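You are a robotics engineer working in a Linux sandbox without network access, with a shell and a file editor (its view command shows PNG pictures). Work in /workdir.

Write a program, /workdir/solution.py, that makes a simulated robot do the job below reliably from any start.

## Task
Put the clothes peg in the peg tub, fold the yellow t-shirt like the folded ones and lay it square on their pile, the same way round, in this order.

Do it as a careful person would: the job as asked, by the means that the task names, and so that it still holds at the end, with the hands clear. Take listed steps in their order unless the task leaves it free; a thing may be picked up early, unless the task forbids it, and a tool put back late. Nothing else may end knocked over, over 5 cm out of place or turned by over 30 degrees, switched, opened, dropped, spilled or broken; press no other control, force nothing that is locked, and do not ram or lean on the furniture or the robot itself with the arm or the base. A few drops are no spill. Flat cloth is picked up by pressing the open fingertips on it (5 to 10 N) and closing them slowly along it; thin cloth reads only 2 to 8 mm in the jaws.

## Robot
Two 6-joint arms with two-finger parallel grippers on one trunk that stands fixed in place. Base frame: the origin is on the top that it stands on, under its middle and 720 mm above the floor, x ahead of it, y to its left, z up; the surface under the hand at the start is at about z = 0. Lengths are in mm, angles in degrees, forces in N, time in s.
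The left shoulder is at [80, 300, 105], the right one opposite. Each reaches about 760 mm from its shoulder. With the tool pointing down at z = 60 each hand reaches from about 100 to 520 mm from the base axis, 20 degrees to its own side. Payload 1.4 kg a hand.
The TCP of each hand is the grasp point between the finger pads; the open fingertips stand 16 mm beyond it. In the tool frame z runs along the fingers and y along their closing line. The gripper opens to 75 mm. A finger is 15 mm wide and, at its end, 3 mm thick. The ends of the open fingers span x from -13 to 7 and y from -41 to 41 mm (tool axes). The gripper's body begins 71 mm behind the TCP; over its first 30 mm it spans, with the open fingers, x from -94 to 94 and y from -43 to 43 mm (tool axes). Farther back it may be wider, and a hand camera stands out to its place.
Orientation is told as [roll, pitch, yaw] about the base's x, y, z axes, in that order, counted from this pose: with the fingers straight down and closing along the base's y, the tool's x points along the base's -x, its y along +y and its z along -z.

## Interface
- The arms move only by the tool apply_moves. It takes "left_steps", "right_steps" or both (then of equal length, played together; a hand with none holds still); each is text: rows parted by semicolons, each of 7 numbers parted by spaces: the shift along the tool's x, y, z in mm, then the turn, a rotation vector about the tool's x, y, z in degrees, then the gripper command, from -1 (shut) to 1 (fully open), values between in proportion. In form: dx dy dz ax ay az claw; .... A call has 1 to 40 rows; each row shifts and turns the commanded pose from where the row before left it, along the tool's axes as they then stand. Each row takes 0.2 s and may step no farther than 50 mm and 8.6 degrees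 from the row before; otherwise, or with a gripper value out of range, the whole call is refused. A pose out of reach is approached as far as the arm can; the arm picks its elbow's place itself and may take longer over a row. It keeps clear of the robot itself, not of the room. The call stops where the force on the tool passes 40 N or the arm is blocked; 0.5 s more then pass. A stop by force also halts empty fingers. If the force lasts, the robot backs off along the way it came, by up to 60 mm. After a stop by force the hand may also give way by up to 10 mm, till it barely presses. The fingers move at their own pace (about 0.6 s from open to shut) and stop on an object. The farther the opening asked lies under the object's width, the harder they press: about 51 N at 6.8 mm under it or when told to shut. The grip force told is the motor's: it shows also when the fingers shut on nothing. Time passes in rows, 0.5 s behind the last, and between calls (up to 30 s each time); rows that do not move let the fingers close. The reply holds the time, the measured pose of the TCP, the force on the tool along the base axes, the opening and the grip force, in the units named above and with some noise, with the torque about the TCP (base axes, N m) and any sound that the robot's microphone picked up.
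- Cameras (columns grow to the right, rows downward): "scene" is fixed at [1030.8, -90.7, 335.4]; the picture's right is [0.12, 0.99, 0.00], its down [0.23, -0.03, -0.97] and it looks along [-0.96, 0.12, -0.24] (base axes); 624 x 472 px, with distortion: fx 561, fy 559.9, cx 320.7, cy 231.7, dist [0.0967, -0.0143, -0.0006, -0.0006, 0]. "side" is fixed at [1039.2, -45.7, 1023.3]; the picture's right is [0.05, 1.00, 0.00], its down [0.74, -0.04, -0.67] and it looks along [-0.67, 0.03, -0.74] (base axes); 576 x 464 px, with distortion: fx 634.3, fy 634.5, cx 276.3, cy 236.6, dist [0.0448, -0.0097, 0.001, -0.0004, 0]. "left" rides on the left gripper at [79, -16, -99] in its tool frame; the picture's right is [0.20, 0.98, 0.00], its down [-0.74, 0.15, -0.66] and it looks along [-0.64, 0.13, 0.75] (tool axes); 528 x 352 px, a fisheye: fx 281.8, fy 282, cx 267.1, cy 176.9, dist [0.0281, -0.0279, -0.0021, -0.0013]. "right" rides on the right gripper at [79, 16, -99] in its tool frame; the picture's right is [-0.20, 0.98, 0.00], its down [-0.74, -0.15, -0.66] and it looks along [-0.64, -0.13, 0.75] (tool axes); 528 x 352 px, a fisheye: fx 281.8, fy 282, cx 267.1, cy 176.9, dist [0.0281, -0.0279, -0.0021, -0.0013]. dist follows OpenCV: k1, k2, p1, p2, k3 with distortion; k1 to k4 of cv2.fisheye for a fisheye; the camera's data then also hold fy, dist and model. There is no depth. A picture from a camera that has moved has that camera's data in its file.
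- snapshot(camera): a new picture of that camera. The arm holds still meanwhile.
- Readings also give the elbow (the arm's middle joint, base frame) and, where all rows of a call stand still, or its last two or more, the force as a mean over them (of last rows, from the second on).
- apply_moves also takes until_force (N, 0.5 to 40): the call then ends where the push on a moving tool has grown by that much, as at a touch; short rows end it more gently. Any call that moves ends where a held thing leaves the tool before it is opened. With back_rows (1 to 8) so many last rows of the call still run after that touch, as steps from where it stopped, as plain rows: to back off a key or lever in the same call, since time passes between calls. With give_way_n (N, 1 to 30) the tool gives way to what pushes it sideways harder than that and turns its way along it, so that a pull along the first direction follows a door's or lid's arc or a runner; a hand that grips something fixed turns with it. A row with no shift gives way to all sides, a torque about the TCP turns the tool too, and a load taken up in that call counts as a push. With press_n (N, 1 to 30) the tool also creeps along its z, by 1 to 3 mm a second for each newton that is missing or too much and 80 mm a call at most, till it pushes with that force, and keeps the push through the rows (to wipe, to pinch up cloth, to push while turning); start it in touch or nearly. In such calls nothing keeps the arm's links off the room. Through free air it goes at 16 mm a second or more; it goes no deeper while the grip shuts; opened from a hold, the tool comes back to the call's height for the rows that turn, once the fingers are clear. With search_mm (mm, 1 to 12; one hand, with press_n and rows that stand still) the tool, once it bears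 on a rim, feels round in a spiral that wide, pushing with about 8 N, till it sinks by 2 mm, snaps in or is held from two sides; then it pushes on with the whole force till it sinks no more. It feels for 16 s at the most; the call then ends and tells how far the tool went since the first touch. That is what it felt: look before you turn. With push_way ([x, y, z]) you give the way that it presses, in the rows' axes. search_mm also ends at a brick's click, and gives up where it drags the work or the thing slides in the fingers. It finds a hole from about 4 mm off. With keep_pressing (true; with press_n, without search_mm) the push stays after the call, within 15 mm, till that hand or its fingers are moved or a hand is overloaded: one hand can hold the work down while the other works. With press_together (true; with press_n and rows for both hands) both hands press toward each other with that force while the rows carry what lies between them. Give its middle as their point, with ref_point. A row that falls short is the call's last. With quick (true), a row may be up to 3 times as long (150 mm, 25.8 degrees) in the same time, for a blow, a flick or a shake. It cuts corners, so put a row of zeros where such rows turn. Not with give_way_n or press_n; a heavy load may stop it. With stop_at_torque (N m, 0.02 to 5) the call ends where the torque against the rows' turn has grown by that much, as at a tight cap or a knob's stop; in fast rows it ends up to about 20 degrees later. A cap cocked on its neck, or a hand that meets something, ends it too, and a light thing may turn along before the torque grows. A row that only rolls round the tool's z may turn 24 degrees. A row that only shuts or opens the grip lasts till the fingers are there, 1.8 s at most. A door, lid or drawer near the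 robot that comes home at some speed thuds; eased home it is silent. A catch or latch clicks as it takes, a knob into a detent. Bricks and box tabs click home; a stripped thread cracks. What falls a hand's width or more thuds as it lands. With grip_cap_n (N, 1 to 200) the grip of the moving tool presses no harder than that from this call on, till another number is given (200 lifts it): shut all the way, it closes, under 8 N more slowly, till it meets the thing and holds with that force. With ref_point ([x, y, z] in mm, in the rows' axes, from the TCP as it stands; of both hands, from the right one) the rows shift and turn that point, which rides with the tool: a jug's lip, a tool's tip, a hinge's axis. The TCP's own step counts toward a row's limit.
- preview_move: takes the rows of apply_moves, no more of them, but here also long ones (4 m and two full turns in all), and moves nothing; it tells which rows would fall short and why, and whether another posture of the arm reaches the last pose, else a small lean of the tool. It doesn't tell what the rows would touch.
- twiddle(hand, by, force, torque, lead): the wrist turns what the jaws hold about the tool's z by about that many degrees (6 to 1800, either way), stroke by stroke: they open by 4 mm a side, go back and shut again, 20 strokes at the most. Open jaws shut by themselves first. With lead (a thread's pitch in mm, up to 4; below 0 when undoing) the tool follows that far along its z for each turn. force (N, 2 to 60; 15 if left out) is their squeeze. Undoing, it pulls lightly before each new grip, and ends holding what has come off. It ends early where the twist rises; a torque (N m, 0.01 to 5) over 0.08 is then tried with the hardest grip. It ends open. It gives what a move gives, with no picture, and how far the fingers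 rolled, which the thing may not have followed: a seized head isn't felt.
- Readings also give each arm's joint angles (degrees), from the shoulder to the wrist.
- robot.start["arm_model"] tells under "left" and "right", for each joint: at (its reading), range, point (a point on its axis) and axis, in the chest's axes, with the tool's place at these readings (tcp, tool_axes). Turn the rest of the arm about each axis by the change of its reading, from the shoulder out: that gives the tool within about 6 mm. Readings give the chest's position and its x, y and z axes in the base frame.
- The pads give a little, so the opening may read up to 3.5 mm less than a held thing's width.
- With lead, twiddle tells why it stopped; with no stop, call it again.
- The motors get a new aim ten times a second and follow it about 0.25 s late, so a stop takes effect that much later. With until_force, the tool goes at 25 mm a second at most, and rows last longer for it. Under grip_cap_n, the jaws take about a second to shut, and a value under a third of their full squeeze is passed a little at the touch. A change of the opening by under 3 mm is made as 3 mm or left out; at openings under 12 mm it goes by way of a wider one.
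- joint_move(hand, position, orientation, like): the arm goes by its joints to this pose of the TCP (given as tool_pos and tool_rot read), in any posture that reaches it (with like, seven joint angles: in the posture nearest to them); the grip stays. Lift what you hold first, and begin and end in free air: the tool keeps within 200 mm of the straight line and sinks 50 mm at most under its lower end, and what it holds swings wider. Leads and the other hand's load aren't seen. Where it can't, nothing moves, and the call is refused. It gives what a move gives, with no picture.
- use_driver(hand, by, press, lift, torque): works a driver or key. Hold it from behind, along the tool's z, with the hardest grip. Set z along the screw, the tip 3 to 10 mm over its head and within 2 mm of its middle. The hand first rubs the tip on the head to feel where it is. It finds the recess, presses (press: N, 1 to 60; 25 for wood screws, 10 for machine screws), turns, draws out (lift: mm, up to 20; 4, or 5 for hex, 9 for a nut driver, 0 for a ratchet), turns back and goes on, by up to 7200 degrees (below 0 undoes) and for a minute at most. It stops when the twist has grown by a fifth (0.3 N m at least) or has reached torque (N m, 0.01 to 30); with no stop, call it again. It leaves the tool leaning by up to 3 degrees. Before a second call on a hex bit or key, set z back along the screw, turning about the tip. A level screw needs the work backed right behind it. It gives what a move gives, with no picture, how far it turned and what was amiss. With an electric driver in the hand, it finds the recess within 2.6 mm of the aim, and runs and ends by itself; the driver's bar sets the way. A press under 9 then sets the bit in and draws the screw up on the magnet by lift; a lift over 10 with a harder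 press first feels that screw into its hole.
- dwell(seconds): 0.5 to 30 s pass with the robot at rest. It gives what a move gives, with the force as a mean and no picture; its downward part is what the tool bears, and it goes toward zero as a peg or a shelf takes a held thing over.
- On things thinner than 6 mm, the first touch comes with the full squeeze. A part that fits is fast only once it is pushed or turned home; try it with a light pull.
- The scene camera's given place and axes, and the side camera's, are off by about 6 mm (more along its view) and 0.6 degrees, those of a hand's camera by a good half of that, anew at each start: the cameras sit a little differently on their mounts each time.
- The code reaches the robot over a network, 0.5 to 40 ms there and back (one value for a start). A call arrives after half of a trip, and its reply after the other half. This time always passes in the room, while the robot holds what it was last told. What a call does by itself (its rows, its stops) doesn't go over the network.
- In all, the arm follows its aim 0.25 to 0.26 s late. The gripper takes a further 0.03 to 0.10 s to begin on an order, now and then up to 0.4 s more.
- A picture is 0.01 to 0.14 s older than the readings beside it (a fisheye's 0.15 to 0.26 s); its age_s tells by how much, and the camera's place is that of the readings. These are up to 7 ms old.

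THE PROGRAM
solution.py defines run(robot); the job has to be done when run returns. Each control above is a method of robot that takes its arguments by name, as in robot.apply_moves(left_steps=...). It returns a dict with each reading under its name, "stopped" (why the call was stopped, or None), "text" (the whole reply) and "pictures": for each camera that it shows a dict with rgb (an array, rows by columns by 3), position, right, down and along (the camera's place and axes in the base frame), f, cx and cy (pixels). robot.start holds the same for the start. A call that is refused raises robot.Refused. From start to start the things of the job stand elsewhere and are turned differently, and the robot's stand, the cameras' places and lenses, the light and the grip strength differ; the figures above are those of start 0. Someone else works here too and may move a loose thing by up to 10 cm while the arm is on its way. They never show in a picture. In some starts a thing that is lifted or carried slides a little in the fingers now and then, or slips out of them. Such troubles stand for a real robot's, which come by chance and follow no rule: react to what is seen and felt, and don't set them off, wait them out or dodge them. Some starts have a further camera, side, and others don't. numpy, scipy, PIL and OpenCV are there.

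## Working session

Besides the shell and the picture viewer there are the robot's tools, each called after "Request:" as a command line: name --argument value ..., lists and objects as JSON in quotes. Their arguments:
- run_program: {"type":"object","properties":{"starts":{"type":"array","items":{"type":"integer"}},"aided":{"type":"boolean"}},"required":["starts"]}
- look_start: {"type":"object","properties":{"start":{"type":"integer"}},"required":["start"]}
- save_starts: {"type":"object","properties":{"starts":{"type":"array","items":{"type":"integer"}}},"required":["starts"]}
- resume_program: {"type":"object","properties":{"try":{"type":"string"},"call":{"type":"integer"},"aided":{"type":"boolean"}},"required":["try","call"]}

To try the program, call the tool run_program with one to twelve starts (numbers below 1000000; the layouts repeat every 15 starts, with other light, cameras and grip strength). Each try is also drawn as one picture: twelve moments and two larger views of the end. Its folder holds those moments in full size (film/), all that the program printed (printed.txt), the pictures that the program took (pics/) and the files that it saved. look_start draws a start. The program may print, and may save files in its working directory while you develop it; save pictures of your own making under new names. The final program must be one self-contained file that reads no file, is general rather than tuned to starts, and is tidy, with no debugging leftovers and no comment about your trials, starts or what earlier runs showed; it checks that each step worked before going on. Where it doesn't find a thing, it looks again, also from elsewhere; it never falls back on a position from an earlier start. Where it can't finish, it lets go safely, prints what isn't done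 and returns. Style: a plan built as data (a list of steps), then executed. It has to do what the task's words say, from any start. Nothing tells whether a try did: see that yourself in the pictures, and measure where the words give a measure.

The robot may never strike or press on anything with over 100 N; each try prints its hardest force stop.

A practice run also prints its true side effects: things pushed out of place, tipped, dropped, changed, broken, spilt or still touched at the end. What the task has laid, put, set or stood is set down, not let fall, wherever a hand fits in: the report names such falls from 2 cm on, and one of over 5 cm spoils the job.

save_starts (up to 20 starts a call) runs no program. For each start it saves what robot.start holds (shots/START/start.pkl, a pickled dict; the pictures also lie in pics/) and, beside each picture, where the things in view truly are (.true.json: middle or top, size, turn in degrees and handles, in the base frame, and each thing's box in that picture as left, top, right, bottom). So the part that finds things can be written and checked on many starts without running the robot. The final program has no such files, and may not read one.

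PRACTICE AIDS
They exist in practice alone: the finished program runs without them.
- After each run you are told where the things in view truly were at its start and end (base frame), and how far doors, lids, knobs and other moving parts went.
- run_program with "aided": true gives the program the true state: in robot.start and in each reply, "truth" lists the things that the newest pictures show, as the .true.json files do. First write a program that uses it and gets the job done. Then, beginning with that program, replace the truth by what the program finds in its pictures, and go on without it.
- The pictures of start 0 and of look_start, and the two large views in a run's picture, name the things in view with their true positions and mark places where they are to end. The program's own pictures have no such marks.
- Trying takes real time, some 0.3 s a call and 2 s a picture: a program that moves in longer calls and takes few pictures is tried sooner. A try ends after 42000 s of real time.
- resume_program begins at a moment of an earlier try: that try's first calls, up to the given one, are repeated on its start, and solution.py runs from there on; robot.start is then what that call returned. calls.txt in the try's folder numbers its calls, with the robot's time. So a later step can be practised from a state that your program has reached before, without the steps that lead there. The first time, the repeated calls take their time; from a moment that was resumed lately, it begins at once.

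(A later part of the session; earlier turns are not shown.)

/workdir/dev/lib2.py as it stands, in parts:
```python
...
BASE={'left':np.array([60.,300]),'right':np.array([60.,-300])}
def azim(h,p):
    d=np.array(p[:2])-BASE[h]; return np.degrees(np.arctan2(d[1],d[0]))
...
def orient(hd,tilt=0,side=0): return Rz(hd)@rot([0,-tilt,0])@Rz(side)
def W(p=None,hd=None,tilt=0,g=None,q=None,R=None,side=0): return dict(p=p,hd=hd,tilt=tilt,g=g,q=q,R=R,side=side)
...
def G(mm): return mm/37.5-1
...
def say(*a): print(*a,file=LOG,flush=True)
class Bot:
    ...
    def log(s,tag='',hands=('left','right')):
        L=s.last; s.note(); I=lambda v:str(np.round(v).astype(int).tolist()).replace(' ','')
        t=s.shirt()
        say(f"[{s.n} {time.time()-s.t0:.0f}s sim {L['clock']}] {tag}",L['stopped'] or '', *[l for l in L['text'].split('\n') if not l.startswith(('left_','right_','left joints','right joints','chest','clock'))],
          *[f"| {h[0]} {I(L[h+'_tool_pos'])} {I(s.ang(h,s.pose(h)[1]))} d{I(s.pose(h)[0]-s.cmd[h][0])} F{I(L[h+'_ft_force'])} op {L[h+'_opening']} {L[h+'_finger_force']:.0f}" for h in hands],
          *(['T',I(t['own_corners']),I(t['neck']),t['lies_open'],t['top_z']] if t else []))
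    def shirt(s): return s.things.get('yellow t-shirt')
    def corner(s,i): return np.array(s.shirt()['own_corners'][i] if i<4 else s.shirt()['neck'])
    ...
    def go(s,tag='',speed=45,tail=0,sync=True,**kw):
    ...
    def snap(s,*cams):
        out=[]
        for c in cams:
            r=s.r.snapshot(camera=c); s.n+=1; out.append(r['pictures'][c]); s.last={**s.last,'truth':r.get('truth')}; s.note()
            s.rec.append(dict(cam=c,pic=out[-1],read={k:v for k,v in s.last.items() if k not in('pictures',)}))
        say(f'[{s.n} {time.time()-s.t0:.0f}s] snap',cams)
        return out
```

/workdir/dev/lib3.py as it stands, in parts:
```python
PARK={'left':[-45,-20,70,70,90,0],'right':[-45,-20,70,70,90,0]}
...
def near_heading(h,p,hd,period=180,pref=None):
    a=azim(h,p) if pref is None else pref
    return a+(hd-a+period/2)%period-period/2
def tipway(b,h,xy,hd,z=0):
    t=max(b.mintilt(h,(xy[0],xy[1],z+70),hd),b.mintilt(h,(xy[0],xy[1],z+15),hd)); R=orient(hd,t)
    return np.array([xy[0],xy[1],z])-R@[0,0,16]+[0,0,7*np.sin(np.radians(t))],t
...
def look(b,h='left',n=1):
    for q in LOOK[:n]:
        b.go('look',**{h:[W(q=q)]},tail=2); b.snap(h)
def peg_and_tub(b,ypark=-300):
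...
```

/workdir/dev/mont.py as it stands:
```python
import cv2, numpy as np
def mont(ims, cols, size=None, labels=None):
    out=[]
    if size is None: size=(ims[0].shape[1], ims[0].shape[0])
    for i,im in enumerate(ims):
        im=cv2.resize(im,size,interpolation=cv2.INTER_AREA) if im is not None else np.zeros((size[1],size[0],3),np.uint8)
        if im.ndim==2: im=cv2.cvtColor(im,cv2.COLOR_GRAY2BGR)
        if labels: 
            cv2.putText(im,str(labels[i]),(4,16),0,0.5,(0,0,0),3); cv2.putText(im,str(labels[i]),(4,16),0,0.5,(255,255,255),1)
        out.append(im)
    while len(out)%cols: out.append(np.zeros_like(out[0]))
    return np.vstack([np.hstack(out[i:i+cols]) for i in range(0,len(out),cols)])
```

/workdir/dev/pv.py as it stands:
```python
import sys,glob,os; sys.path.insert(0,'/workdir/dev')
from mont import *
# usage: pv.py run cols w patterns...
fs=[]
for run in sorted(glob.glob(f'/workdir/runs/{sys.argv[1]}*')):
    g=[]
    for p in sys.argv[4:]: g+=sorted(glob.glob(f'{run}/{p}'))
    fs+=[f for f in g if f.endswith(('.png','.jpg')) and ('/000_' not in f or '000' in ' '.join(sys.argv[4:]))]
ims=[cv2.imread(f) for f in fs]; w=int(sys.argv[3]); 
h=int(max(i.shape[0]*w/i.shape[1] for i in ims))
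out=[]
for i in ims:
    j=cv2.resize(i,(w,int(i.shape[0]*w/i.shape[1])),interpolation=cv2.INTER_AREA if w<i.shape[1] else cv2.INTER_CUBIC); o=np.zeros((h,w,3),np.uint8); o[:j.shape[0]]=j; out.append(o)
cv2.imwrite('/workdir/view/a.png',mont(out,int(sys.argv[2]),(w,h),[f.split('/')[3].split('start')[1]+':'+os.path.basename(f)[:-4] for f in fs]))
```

View /workdir/view/b.png

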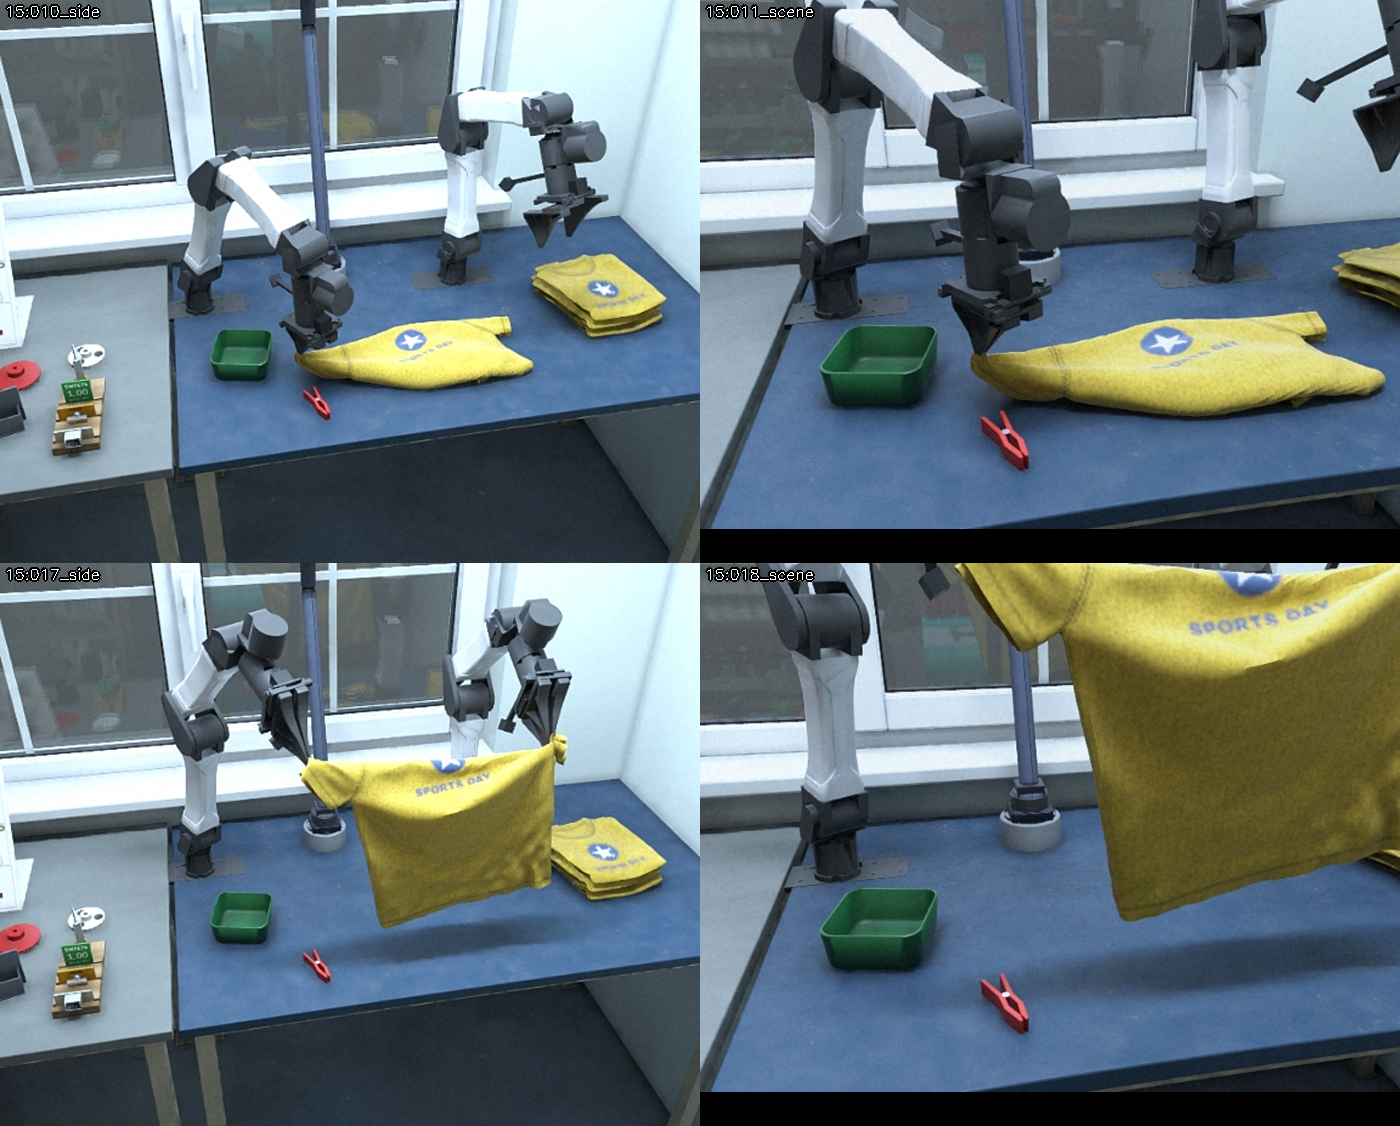

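View /workdir/view/a.png

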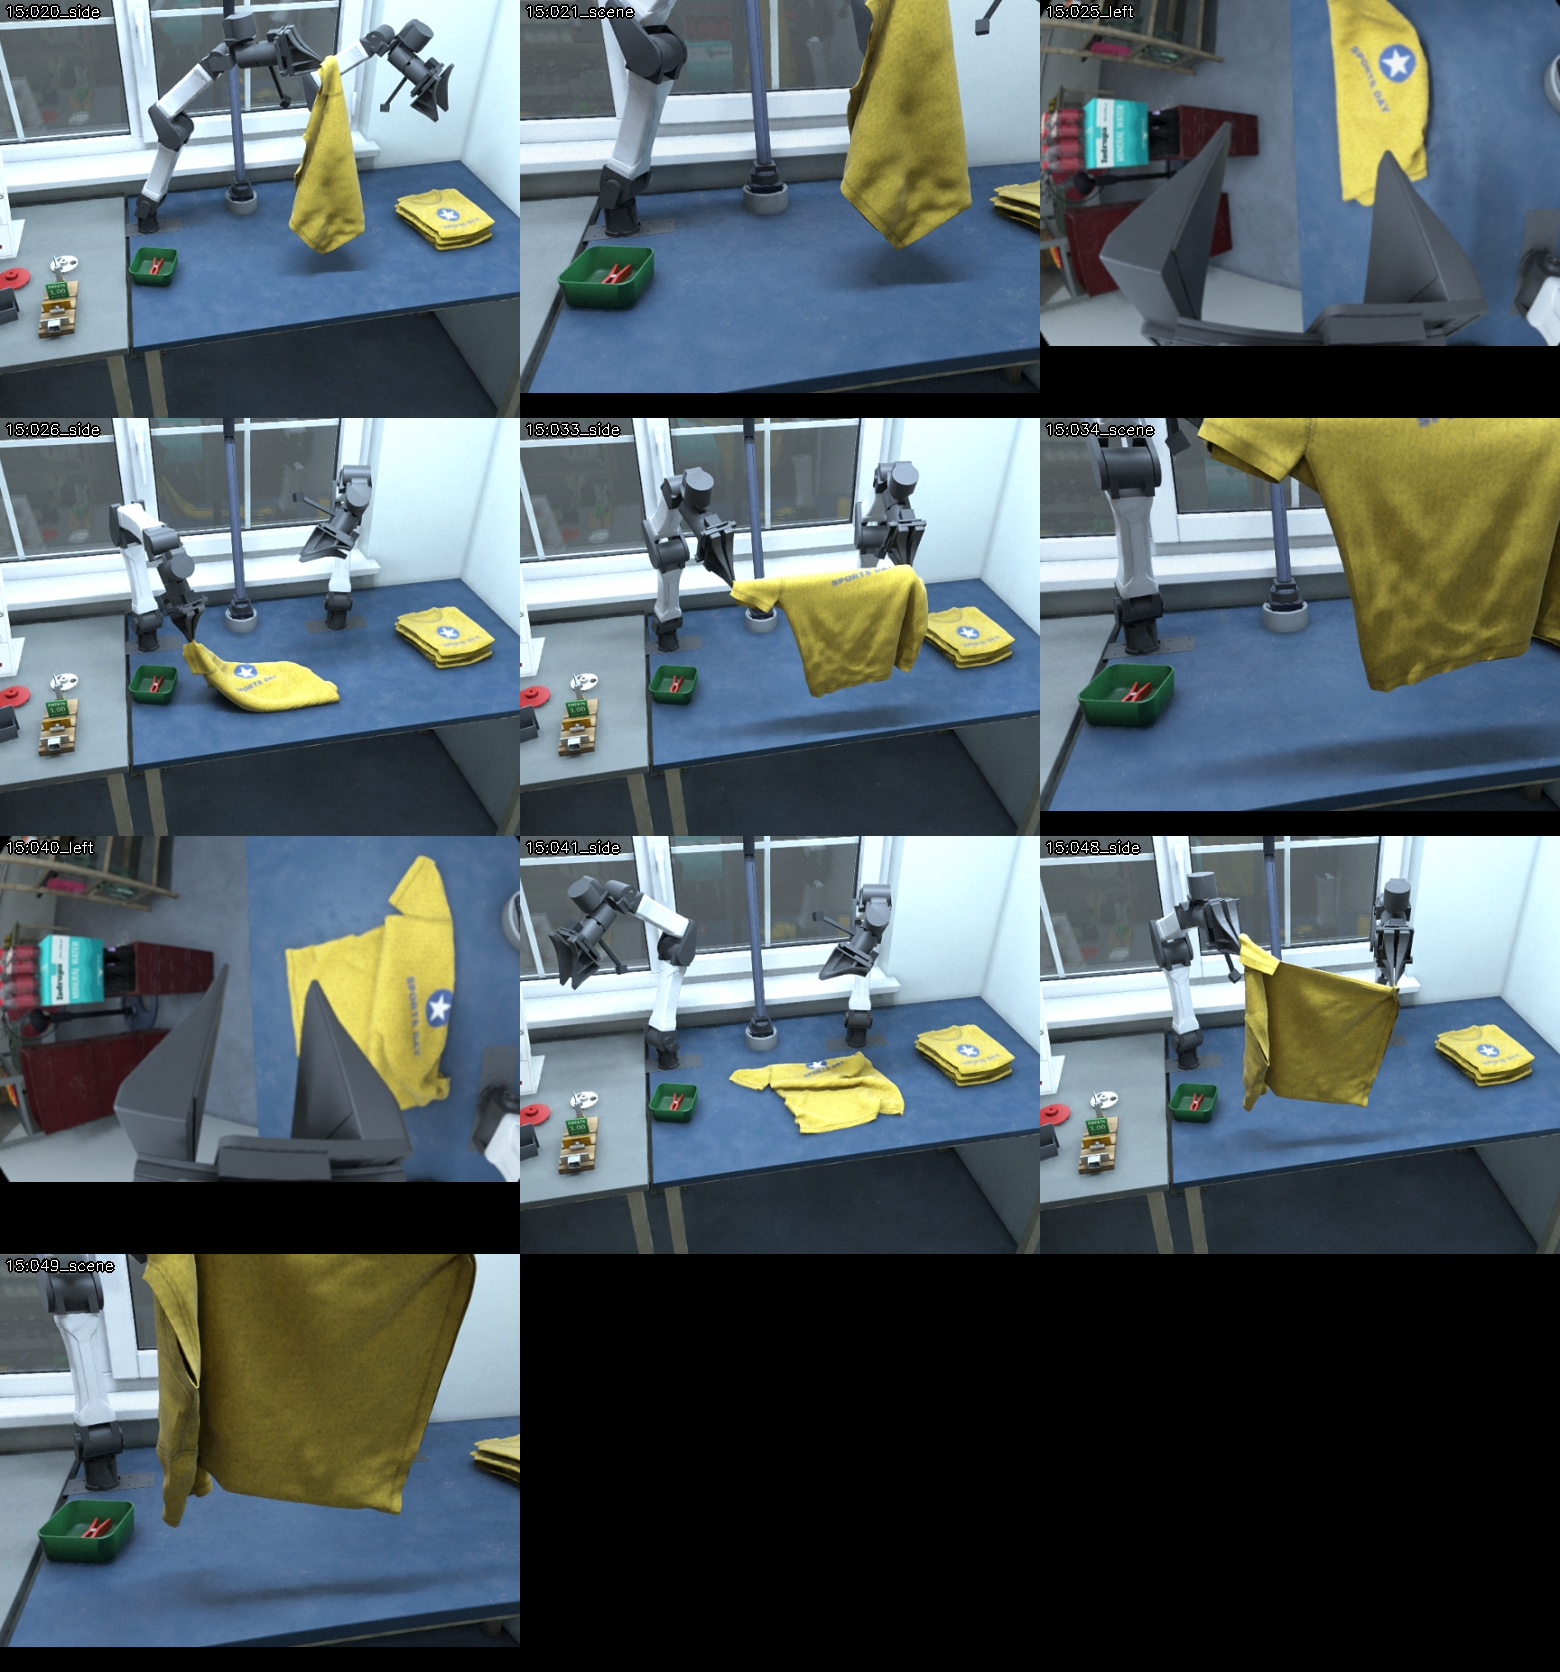

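```bash
cd /workdir; cat > dev/e8.py <<'EOF'
def prev(b,h,p,R):
    a,A=b.cmd[h]
    row=[*(A.T@(np.array(p,float)-a)),*np.degrees(Rot.from_matrix(A.T@R).as_rotvec()),0.0]
    r=b.r.preview_move(**{h+'_steps':' '.join(f'{v:.2f}' for v in row)})
    return r
def run(robot):
    b=Bot(robot); b.log('start')
    b.go('park',left=[W(q=PARK['left'])])
    h='right'; first=True
    for az in (0,50,85):
      for rel in (0,45,90,-45,-90):
        hd=az+rel
        p0=BASE[h]+250*np.array([np.cos(np.radians(az)),np.sin(np.radians(az))])
        b.go('at',right=[W((*p0,130),hd)])
        out=[]
        for z in (18,90):
          for r in (160,140,120,100,80):
            p=BASE[h]+r*np.array([np.cos(np.radians(az)),np.sin(np.radians(az))])
            t=prev(b,h,(*p,z),orient(hd))['text']
            say(az,rel,z,r,t[:260].replace('\n',' / '))
EOF
cat dev/lib2.py dev/lib3.py dev/e8.py > solution.py; (python3 - <<'EOF' > /tmp/bench.txt &
import time
for k in range(40):
    t=time.time(); x=0
    for i in range(5000000): x+=i
    print(round(time.time()-t,2),flush=True); time.sleep(4)
EOF
) 
```

```text
(no output)
```

Request:
run_program --starts '[14]' --aided true

```text
start 14: the program ran to its end; ended at 41 s after 166 calls; force stops 0; side effects: none; picture: runs/012_start14/film.png
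truly, at the start (base frame, mm): clothes peg middle [390.0, -262.0, 9.0], turned -143.0 degrees; tub top [250.0, -352.0, 4.0], turned -83.0 degrees; yellow t-shirt middle [203.0, -73.0, 26.0], its own corners (two of the hem, then the upper outer ends) [[261.0, -60.0, 6.0], [227.0, -102.0, 2.0], [199.0, -39.0, 1.0], [180.0, -218.0, 7.0]], the middle of its top edge [157.0, -105.0, 2.0], 20% lying open; folded yellow t-shirt middle [323.0, 239.0, 52.0], turned 94.0 degrees; folded yellow t-shirt middle [316.0, 229.0, 31.0], turned 96.0 degrees; folded yellow t-shirt middle [320.0, 238.0, 10.0], turned 93.0 degrees; peg tub middle [250.0, -352.0, 25.0], turned -83.0 degrees
truly, at the end (base frame, mm): clothes peg middle [390.0, -262.0, 9.0], turned -143.0 degrees; yellow t-shirt middle [203.0, -73.0, 26.0], its own corners (two of the hem, then the upper outer ends) [[261.0, -60.0, 6.0], [227.0, -102.0, 2.0], [199.0, -39.0, 1.0], [180.0, -218.0, 7.0]], the middle of its top edge [157.0, -105.0, 2.0], 20% lying open; peg tub middle [250.0, -352.0, 25.0], turned -83.0 degrees; folded yellow t-shirt middle [316.0, 229.0, 31.0], turned 96.0 degrees; folded yellow t-shirt middle [323.0, 239.0, 52.0], turned 94.0 degrees; folded yellow t-shirt middle [320.0, 238.0, 10.0], turned 93.0 degrees
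```

```bash
cd /workdir; cat /tmp/bench.txt | tr '\n' ' '; echo; grep -v '^\[' runs/012_start14/log.txt | head -5; grep -v '^\[' runs/012_start14/log.txt | awk '{k=$1" "$2" "$3; s=($0~/short/)?"x":"o"; if($0~/body/) s="B"; if ($0~/limit/) s=s"L"; a[k]=a[k]" "$4 s; if(!(k in o)){o[k]=++n; ks[n]=k}} END{for(i=1;i<=n;i++) print ks[i],a[ks[i]]}'
```

```text
0.49 0.5 0.55 0.41 0.62 0.53 0.45 0.45 0.45 0.45 0.46 0.5 0.59 0.41 0.41 0.47 0.4 0.49 0.48 0.42 0.41 0.4 0.43 0.41 
0 0 18 160 right hand would fall short: row 1 (row 1: the arm would meet the robot's body; short by 5.0 mm and 0.0 degrees; no clear posture reaches the last pose from here; it does with the tool turned by [-15.0, 0.0, 0.0] degrees about the base axes)
0 0 18 140 right hand would fall short: row 1 (row 1: the arm would meet the robot's body; short by 25.0 mm and 0.0 degrees; no clear posture reaches the last pose from here; it does with the tool turned by [-11.0, 11.0, 0.0] degrees about the base axes)
0 0 18 120 right hand would fall short: row 1 (row 1: the arm would meet the robot's body; short by 44.0 mm and 0.0 degrees; no clear posture reaches the last pose from here; it does with the tool turned by [-30.0, 0.0, 0.0] degrees about the base axes)
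0 0 18 100 right hand would fall short: row 1 (row 1: the arm would meet the robot's body; short by 63.0 mm and 0.0 degrees; no clear posture reaches the last pose from here; it does with the tool turned by [-21.0, 21.0, 0.0] degrees about the base axes)
0 0 18 80 right hand would fall short: row 1 (row 1: the arm would meet the robot's body; short by 77.0 mm and 0.0 degrees; no clear posture reaches the last pose from here)
0 0 18  160B 140B 120B 100B 80B
0 0 90  160o 140o 120o 100B 80B
0 45 18  160o 140o 120B 100B 80B
0 45 90  160o 140o 120o 100o 80B
0 90 18  160o 140o 120B 100B 80B
0 90 90  160o 140o 120o 100B 80B
0 -45 18  160o 140o 120o 100o 80B
0 -45 90  160o 140o 120o 100o 80B
0 -90 18  160o 140o 120B 100B 80B
0 -90 90  160o 140o 120o 100B 80B
50 0 18  160B 140B 120B 100B 80B
50 0 90  160o 140o 120o 100B 80B
50 45 18  160o 140o 120B 100B 80B
50 45 90  160o 140o 120o 100o 80B
50 90 18  160o 140B 120B 100B 80B
50 90 90  160o 140o 120o 100B 80B
50 -45 18  160o 140o 120o 100o 80B
50 -45 90  160o 140o 120o 100o 80B
50 -90 18  160o 140o 120B 100B 80B
50 -90 90  160o 140o 120o 100B 80B
85 0 18  160B 140B 120B 100B 80B
85 0 90  160o 140o 120o 100B 80B
85 45 18  160B 140B 120B 100B 80B
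85 45 90  160B 140B 120B 100B 80B
85 90 18  160B 140B 120B 100B 80B
85 90 90  160B 140B 120B 100B 80B
85 -45 18  160o 140o 120B 100B 80B
85 -45 90  160o 140o 120o 100o 80B
85 -90 18  160B 140B 120B 100B 80B
85 -90 90  160o 140o 120o 100B 80B
```

```bash
cd /workdir; cat > dev/lib4.py <<'EOF'
def inward(a,b_,d):
    v=(b_-a)[:2]; return a[:2]+v/np.linalg.norm(v)*d
def ang(v): return np.degrees(np.arctan2(v[1],v[0]))
def unit(a): return np.array([np.cos(np.radians(a)),np.sin(np.radians(a))])
def pinch(b,grabs,op=40,force=6,z=0,over=110,tilt=None):
    up={};down={}
    for h,(xy,hd) in grabs.items():
        p,t=tipway(b,h,xy,hd,z); r=np.linalg.norm(np.array(xy[:2])-BASE[h]); k=np.interp(r,[180,420,560],[1.1,.55,.35])
        up[h]=[W(p+[0,0,over],hd,t,G(op)),W(p+[0,0,45],hd,t)]
        lo=p-[0,0,force/k]
        down[h]=[W(p+[0,0,8],hd,t),W(lo,hd,t),W(lo-[0,0,.4]),W(lo)]+[W(lo-[0,0,.4*(i%2==0)],g=G(o)) for i,o in enumerate(list(np.arange(op-8,11,-8))+[0,0,0])]
    b.go('over',**up)
    b.go('pinch',**down,sync=False,speed=25)
EOF
cat > dev/e9.py <<'EOF'
def run(robot):
    b=Bot(robot); b.log('start')
    peg_and_tub(b)
    b.go('cap',right=[W(q=PARK['right'])],grip_cap_n=200)
    c=b.corner(3); m=np.array(b.shirt()['centre']); xy=inward(c,m,20)
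    pinch(b,{'left':(xy,near_heading('left',xy,ang(m-c)-50,pref=azim('left',xy)-10))},op=40)
    hd=b.ang('left')[0]
    b.go('lift',left=[W((*xy,150),hd),W((xy[0],xy[1]+20,400),'r',60),W((330,-130,570),'r',100)],tail=2)
    b.snap('side','scene')
    b.go('lay',left=[W((330,-60,470),'r',80),W((330,250,160),-30,30)],tail=1)
    look(b,'right'); b.snap('side')
    c=b.corner(1); xy=inward(c,np.array([330,100,0]),22)
    pinch(b,{'right':(xy,azim('right',xy))},op=36)
    b.go('lift',right=[W((*xy,100),'r'),W((300,-240,410),10,65)],left=[W((330,250,180),-30,30),W((300,240,410),-10,65)],tail=2)
    b.snap('side','scene')
    b.go('lay',right=[W((340,-240,340),10,55),W((510,-240,110),10,25)],left=[W((340,240,340),-10,55),W((510,240,110),-10,25)])
    b.go('open',left=[W((510,240,60),-10,25),W(g=1),W((500,260,170),-10,25)])
    look(b,'left'); b.snap('side')
EOF
cat dev/lib2.py dev/lib3.py dev/lib4.py dev/e9.py > solution.py; (python3 - <<'EOF' > /tmp/bench.txt &
import time
for k in range(30):
    t=time.time(); x=0
    for i in range(5000000): x+=i
    print(round(time.time()-t,2),flush=True); time.sleep(20)
EOF
)
```

```text
(no output)
```

Request:
run_program --starts '[15,12]' --aided true

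```text
start 15: the program ran to its end; ended at 59 s after 30 calls; force stops 0; side effects: none; picture: runs/013_start15/film.png
truly, at the start (base frame, mm): clothes peg middle [438.0, -93.0, 9.0], turned 17.0 degrees; tub top [285.0, -222.0, 4.0], turned 76.0 degrees; yellow t-shirt middle [300.0, 235.0, 26.0], its own corners (two of the hem, then the upper outer ends) [[351.0, 266.0, 6.0], [332.0, 216.0, 2.0], [285.0, 267.0, 1.0], [324.0, 91.0, 7.0]], the middle of its top edge [266.0, 191.0, 2.0], 21% lying open; peg tub middle [285.0, -222.0, 25.0], turned 76.0 degrees; price sign middle [363.0, -535.0, 48.0], turned 90.0 degrees; coin plate middle [415.0, -535.0, 38.0], turned 90.0 degrees; parts block middle [383.0, -535.0, 24.0], turned 90.0 degrees; centre rod middle [310.0, -535.0, 70.0], turned 90.0 degrees; chute plate middle [475.0, -535.0, 35.0], turned 90.0 degrees; dosing wheel middle [213.0, -535.0, 21.0], turned 90.0 degrees; folded yellow t-shirt middle [216.0, 572.0, 31.0], turned 102.0 degrees; folded yellow t-shirt middle [222.0, 584.0, 52.0], turned 101.0 degrees; folded yellow t-shirt middle [220.0, 579.0, 10.0], turned 99.0 degrees; coin box middle [392.0, -661.0, 51.0], turned 105.0 degrees; domed lid middle [248.0, -665.0, 24.0], turned 90.0 degrees
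truly, at the end (base frame, mm): clothes peg middle [282.0, -292.0, 13.0], turned -24.0 degrees; tub top [281.0, -296.0, 4.0], turned 72.0 degrees; yellow t-shirt middle [304.0, 229.0, 24.0], its own corners (two of the hem, then the upper outer ends) [[353.0, 263.0, 6.0], [333.0, 215.0, 2.0], [286.0, 264.0, 1.0], [342.0, 85.0, 4.0]], the middle of its top edge [266.0, 185.0, 2.0], 21% lying open; peg tub middle [281.0, -296.0, 25.0], turned 72.0 degrees; chute plate middle [475.0, -535.0, 35.0], turned 90.0 degrees; coin plate middle [415.0, -535.0, 38.0], turned 90.0 degrees; parts block middle [383.0, -535.0, 24.0], turned 90.0 degrees; price sign middle [363.0, -535.0, 48.0], turned 90.0 degrees; centre rod middle [310.0, -535.0, 70.0], turned 90.0 degrees; dosing wheel middle [213.0, -535.0, 21.0], turned 90.0 degrees

start 12: the program ran to its end; ended at 64 s after 30 calls; force stops 0; side effects: none; picture: runs/013_start12/film.png
truly, at the start (base frame, mm): clothes peg middle [420.0, -144.0, 9.0], turned -140.0 degrees; tub top [239.0, -137.0, 4.0], turned 77.0 degrees; yellow t-shirt middle [257.0, 174.0, 26.0], its own corners (two of the hem, then the upper outer ends) [[303.0, 212.0, 6.0], [292.0, 160.0, 2.0], [238.0, 203.0, 1.0], [302.0, 35.0, 7.0]], the middle of its top edge [230.0, 126.0, 2.0], 20% lying open; peg tub middle [239.0, -137.0, 25.0], turned 77.0 degrees; price sign middle [363.0, -535.0, 48.0], turned 90.0 degrees; coin plate middle [415.0, -535.0, 38.0], turned 90.0 degrees; parts block middle [383.0, -535.0, 24.0], turned 90.0 degrees; centre rod middle [310.0, -535.0, 70.0], turned 90.0 degrees; chute plate middle [475.0, -535.0, 35.0], turned 90.0 degrees; dosing wheel middle [213.0, -535.0, 21.0], turned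 90.0 degrees; folded yellow t-shirt middle [204.0, 546.0, 31.0], turned 112.0 degrees; folded yellow t-shirt middle [208.0, 552.0, 52.0], turned 111.0 degrees; folded yellow t-shirt middle [207.0, 551.0, 10.0], turned 109.0 degrees; coin box middle [392.0, -661.0, 51.0], turned 105.0 degrees; domed lid middle [248.0, -665.0, 24.0], turned 90.0 degrees
truly, at the end (base frame, mm): clothes peg middle [241.0, -293.0, 13.0], turned -98.0 degrees; tub top [244.0, -296.0, 4.0], turned 79.0 degrees; yellow t-shirt middle [262.0, 169.0, 25.0], its own corners (two of the hem, then the upper outer ends) [[306.0, 209.0, 6.0], [292.0, 159.0, 2.0], [239.0, 201.0, 1.0], [318.0, 31.0, 5.0]], the middle of its top edge [231.0, 121.0, 2.0], 21% lying open; peg tub middle [244.0, -296.0, 25.0], turned 79.0 degrees; chute plate middle [475.0, -535.0, 35.0], turned 90.0 degrees; coin plate middle [415.0, -535.0, 38.0], turned 90.0 degrees; parts block middle [383.0, -535.0, 24.0], turned 90.0 degrees; price sign middle [363.0, -535.0, 48.0], turned 90.0 degrees; centre rod middle [310.0, -535.0, 70.0], turned 90.0 degrees; dosing wheel middle [213.0, -535.0, 21.0], turned 90.0 degrees; coin box middle [392.0, -661.0, 51.0], turned 105.0 degrees
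```

```bash
cd /workdir; cat /tmp/bench.txt | tr '\n' ' '; echo; for d in runs/013*; do tail -n +12 $d/log.txt | cut -c1-260; done; python3 dev/pv.py 013 4 420 'pics/*.png'
```

```text
0.51 0.46 0.5 0.45 0.46 0.53 0.47 0.45 0.5 0.46 0.49 0.55 0.44 
[11 25s sim 22.7] cap  | r [248,-489,396] [-45,59] d[1,-2,-2] F[0,3,-7] op 29.7 0 T [[303,212,6],[292,160,2],[238,203,1],[302,35,7]] [230,126,2] 0.2 80.0
[12 32s sim 27.9] over  | l [300,57,62] [-122,0] d[5,3,1] F[1,0,3] op 39.9 0 T [[303,212,6],[292,160,2],[238,203,1],[302,35,7]] [230,126,2] 0.2 80.0
[13 160s sim 36.0] pinch  | l [293,61,24] [-122,-2] d[-3,7,16] F[0,1,8] op 0.0 40 T [[306,209,6],[292,159,2],[239,201,1],[318,32,6]] [231,121,2] 0.21 80.0
[14 179s sim 41.4] lift  | l [333,-131,565] [-58,102] d[3,-1,-5] F[-2,4,-4] op 0.0 40 T [[306,209,6],[292,159,2],[239,201,1],[318,31,5]] [231,121,2] 0.21 79.0
[16 181s] snap ('side', 'scene')
[17 183s sim 44.8] lay  | l [330,253,162] [-30,30] d[0,3,2] F[2,-1,2] op 0.0 40 T [[306,209,6],[292,159,2],[239,201,1],[318,31,5]] [231,121,2] 0.21 79.0
[18 186s sim 48.3] look  | r [284,-112,385] [-76,-37] d[-2,-3,1] F[0,-1,-1] op 29.7 0 T [[306,209,6],[292,159,2],[239,201,1],[318,31,5]] [231,121,2] 0.21 79.0
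[19 187s] snap ('right',)
[20 188s] snap ('side',)
[21 191s sim 52.5] over  right hand out of reach, approached as far as the arm can: row 17 (row 17: joint 4 at its end (1 is at the shoulder); short by 6.0 mm and 2.0 degrees) | r [300,138,135] [59,20] d[-2,1,73] F[4,6,2] op 35.7 0 T [[306,209,6],[292,159,2],[
[22 192s sim 53.5] pinch  right hand out of reach, approached as far as the arm can: row 2 (row 2: the arm would meet the other arm; short by 23.0 mm and 1.0 degrees) | r [298,134,100] [60,17] d[-4,-3,97] F[-4,-8,-6] op 35.7 0 T [[306,209,6],[292,159,2],[239,2
[23 194s sim 54.8] lift  right hand out of reach, approached as far as the arm can: row 1 (row 1: joint 4 at its end (1 is at the shoulder); short by 8.0 mm and 0.0 degrees) | l [330,252,166] [-30,30] d[30,12,-244] F[-2,1,0] op 0.0 40 | r [300,134,136] [60,19]
[25 195s] snap ('side', 'scene')
[26 198s sim 58.9] lay  | l [511,234,109] [-10,25] d[1,-6,-1] F[-1,-1,1] op 0.0 40 | r [507,-238,108] [10,25] d[-3,2,-2] F[-9,0,-4] op 0.0 44 T [[306,209,6],[292,159,2],[239,201,1],[318,31,5]] [231,121,2] 0.21 79.0
[27 200s sim 61.2] open  | l [499,264,174] [-10,25] d[-1,4,4] F[-8,-1,-5] op 74.7 0 T [[306,209,6],[292,159,2],[239,201,1],[318,31,5]] [231,121,2] 0.21 79.0
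[28 203s sim 64.4] look  | l [287,111,387] [76,-38] d[2,1,3] F[1,0,0] op 74.7 0 T [[306,209,6],[292,159,2],[239,201,1],[318,31,5]] [231,121,2] 0.21 79.0
[29 204s] snap ('left',)
[30 204s] snap ('side',)
[11 20s sim 20.1] cap  | r [247,-490,396] [-45,59] d[-1,-3,-3] F[1,2,-2] op 29.7 0 T [[351,266,6],[332,216,2],[285,267,1],[324,91,7]] [266,191,2] 0.21 80.0
[12 28s sim 25.8] over  | l [325,116,66] [-130,-1] d[4,6,5] F[4,-2,3] op 40.0 0 T [[351,266,6],[332,216,2],[285,267,1],[324,91,7]] [266,191,2] 0.21 80.0
[13 73s sim 29.1] pinch  | l [322,115,21] [-130,-1] d[1,4,13] F[-2,0,9] op 0.0 37 T [[353,262,6],[333,215,2],[286,264,1],[342,84,3]] [266,185,2] 0.21 79.0
[14 98s sim 35.3] lift  | l [332,-129,571] [-58,103] d[2,1,1] F[-1,2,-3] op 0.0 36 T [[353,263,6],[333,215,2],[286,264,1],[342,85,4]] [266,185,2] 0.21 79.0
[16 99s] snap ('side', 'scene')
[17 102s sim 38.8] lay  | l [329,250,161] [-30,30] d[-1,0,1] F[0,0,1] op 0.0 37 T [[353,263,6],[333,215,2],[286,264,1],[342,85,4]] [266,185,2] 0.21 79.0
[18 105s sim 42.3] look  | r [284,-110,384] [-76,-37] d[-2,-1,0] F[1,-1,2] op 29.7 0 T [[353,263,6],[333,215,2],[286,264,1],[342,85,4]] [266,185,2] 0.21 79.0
[19 106s] snap ('right',)
[20 107s] snap ('side',)
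[21 111s sim 46.8] over  right hand out of reach, approached as far as the arm can: row 17 (row 17: the arm would meet the other arm; short by 25.0 mm and 0.0 degrees) | r [353,157,161] [56,33] d[24,-29,99] F[0,-14,8] op 35.0 0 T [[353,263,6],[333,215,2],[286,
[22 111s sim 47.6] pinch  right hand out of reach, approached as far as the arm can: row 1 (row 1: the arm would meet the other arm; short by 24.0 mm and 1.0 degrees) | r [353,157,162] [56,33] d[24,-29,161] F[3,-10,9] op 34.7 0 T [[353,263,6],[333,215,2],[286,
[23 113s sim 48.9] lift  right hand out of reach, approached as far as the arm can: row 1 (row 1: the arm can't take that pose from this posture; short by 30.0 mm and 0.0 degrees) | l [316,275,148] [-26,23] d[16,35,-262] F[-2,8,-6] op 0.0 36 | r [345,169,151] 
[25 114s] snap ('side', 'scene')
[26 118s sim 53.2] lay  | l [527,200,148] [-14,31] d[17,-40,38] F[-8,1,-4] op 0.0 36 | r [514,-209,82] [13,23] d[4,31,-28] F[0,0,2] op 0.0 39 T [[353,263,6],[333,215,2],[286,264,1],[342,85,4]] [266,185,2] 0.21 79.0
[27 120s sim 55.6] open  | l [497,262,166] [-10,24] d[-3,2,-4] F[-10,-1,-6] op 75.0 0 T [[353,263,6],[333,215,2],[286,264,1],[342,85,4]] [266,185,2] 0.21 79.0
[28 123s sim 58.8] look  | l [288,111,386] [76,-38] d[2,2,2] F[0,1,1] op 75.0 0 T [[353,263,6],[333,215,2],[286,264,1],[342,85,4]] [266,185,2] 0.21 79.0
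[29 123s] snap ('left',)
[30 124s] snap ('side',)
```

View /workdir/view/a.png

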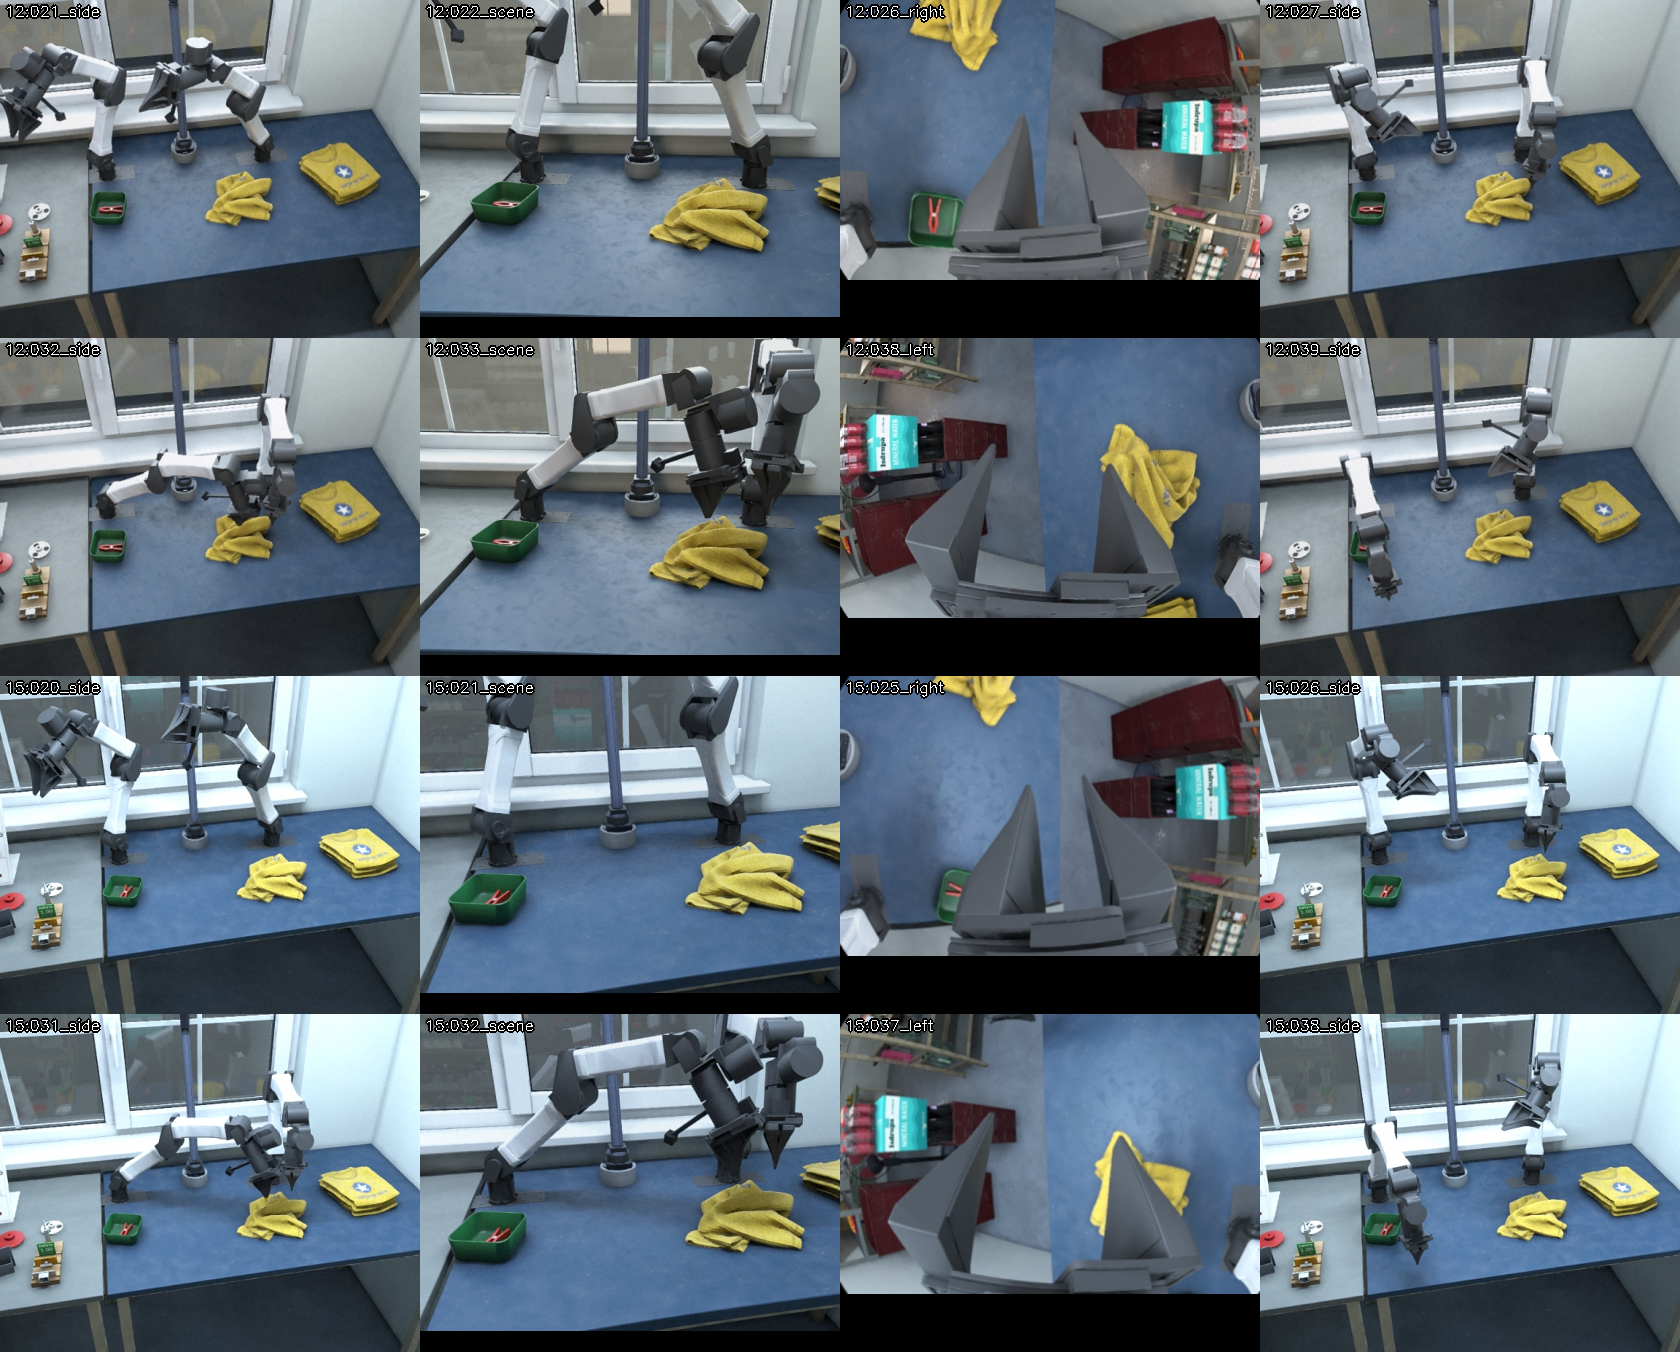

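```bash
cd /workdir; cat dev/cam.py; cat dev/chk1.py | head -40; cat runs/013_start12/calls.txt | cut -c1-200 | head -16; ls runs/013_start12/film
```

```text
import numpy as np, cv2, json, pickle
def load(path):
    c=json.load(open(path+'.json')); c={k:(np.array(v) if isinstance(v,list) else v) for k,v in c.items()}
    c['rgb']=cv2.imread(path+'.png')[...,::-1].copy(); return c
def project(c,P):
    d=(np.asarray(P,float)-c['position'])@np.array([c['right'],c['down'],c['along']]).T
    k=c['dist']
    if c['model']=='fisheye':
        r=np.hypot(d[...,0],d[...,1])+1e-9; t=np.arctan2(r,d[...,2]); t2=t*t
        s=t*(1+t2*(k[0]+t2*(k[1]+t2*(k[2]+t2*k[3]))))/r
        x,y=d[...,0]*s,d[...,1]*s; ok=t<1.25
    else:
        z=np.maximum(d[...,2],1e-6); a,b=d[...,0]/z,d[...,1]/z; r2=a*a+b*b
        s=1+r2*(k[0]+r2*(k[1]+r2*k[4]))
        x=a*s+2*k[2]*a*b+k[3]*(r2+2*a*a); y=b*s+k[2]*(r2+2*b*b)+2*k[3]*a*b; ok=(d[...,2]>0)&(r2<1.2)
    uv=np.stack([x*c['f']+c['cx'],y*c['fy']+c['cy']],-1); uv[~ok]=-1e3
    return uv
def ortho(c,x=(-150,650),y=(-650,950),res=2.,z=0):
    X,Y=np.meshgrid(np.arange(x[0],x[1],res),np.arange(y[0],y[1],res),indexing='ij')
    uv=project(c,np.stack([X,Y,np.full_like(X,z)],-1)).astype(np.float32)
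    return cv2.remap(c['rgb'],uv[...,0],uv[...,1],cv2.INTER_LINEAR)
import sys; sys.path.insert(0,'/workdir/dev')
from cam import *
def rays(c,uv):
    uv=np.asarray(uv,float); x=(uv[...,0]-c['cx'])/c['f']; y=(uv[...,1]-c['cy'])/c['fy']; k=c['dist']
    if c['model']=='fisheye':
        r=np.hypot(x,y)+1e-9; t=r.copy()
        for _ in range(8): t2=t*t; t=r/(1+t2*(k[0]+t2*(k[1]+t2*(k[2]+t2*k[3]))))
        d=np.stack([np.sin(t)*x/r,np.sin(t)*y/r,np.cos(t)],-1)
    else:
        a,b=x.copy(),y.copy()
        for _ in range(10):
            r2=a*a+b*b; s=1+r2*(k[0]+r2*(k[1]+r2*k[4]))
            a,b=(x-2*k[2]*a*b-k[3]*(r2+2*a*a))/s,(y-k[2]*(r2+2*b*b)-2*k[3]*a*b)/s
        d=np.stack([a,b,np.ones_like(a)],-1); d/=np.linalg.norm(d,axis=-1,keepdims=True)
    return d@np.array([c['right'],c['down'],c['along']])
if __name__=='__main__':
  for s,peg in [(15,(438,-93,9)),(12,(420,-144,9)),(18,(292,-249,9))]:
    D=pickle.load(open(f'/workdir/runs/009_start{s}/rec.pkl','rb')); out=[]
    for r in D['rec']:
        c=r['pic']; im=c['rgb'].astype(int); m=((im[...,0]>1.8*im[...,1])&(im[...,0]>1.6*im[...,2])&(im[...,0]>70)).astype(np.uint8)
        uv=project(c,np.array([peg]))[0]
        n,l,st,ce=cv2.connectedComponentsWithStats(cv2.dilate(m,np.ones((3,3))))
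        best=[(np.linalg.norm(ce[i]-uv),i) for i in range(1,n) if st[i,4]>60]
        if not best or min(best)[0]>40: continue
        d=rays(c,ce[min(best)[1]]); P=c['position']+d*(9-c['position'][2])/d[2]
        out.append(f"{r['cam'][:2]}{np.round(P[:2]-peg[:2]).astype(int).tolist()}({min(best)[0]:.0f}px)")
    print(s,*out)
1 2.8 s apply_moves
2 3.7 s apply_moves
3 6.5 s apply_moves
4 8.6 s apply_moves
5 9.7 s apply_moves
6 11.1 s apply_moves
7 12.4 s apply_moves
8 15.1 s apply_moves
9 17.4 s apply_moves
10 18.7 s apply_moves
11 22.7 s apply_moves
12 27.9 s apply_moves
13 36.0 s apply_moves
14 41.4 s apply_moves
15 41.4 s snapshot
16 41.4 s snapshot
00_0s.png
01_6s.png
02_12s.png
03_19s.png
04_28s.png
05_36s.png
06_41s.png
07_48s.png
08_53s.png
09_55s.png
10_61s.png
11_64s.png
```

```bash
cd /workdir; python3 - <<'EOF'
import cv2,glob,numpy as np
fs=sorted(glob.glob('runs/009_start15/pics/*_left.png'))+sorted(glob.glob('runs/009_start15/pics/*_right.png'))
out=[]
for f in fs:
    i=cv2.imread(f); h=cv2.cvtColor(i,cv2.COLOR_BGR2HSV); m=((h[...,0]>18)&(h[...,0]<36)&(h[...,1]>110)).astype(np.uint8)
    j=cv2.resize(i,(330,220),interpolation=cv2.INTER_AREA); cv2.putText(j,f.split('/')[-1][:-4],(3,12),0,.4,(0,0,255),1); out.append(j)
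while len(out)%5: out.append(out[0]*0)
cv2.imwrite('view/a.png',np.vstack([np.hstack(out[i:i+5]) for i in range(0,len(out),5)]))
EOF
```

```text
(no output)
```

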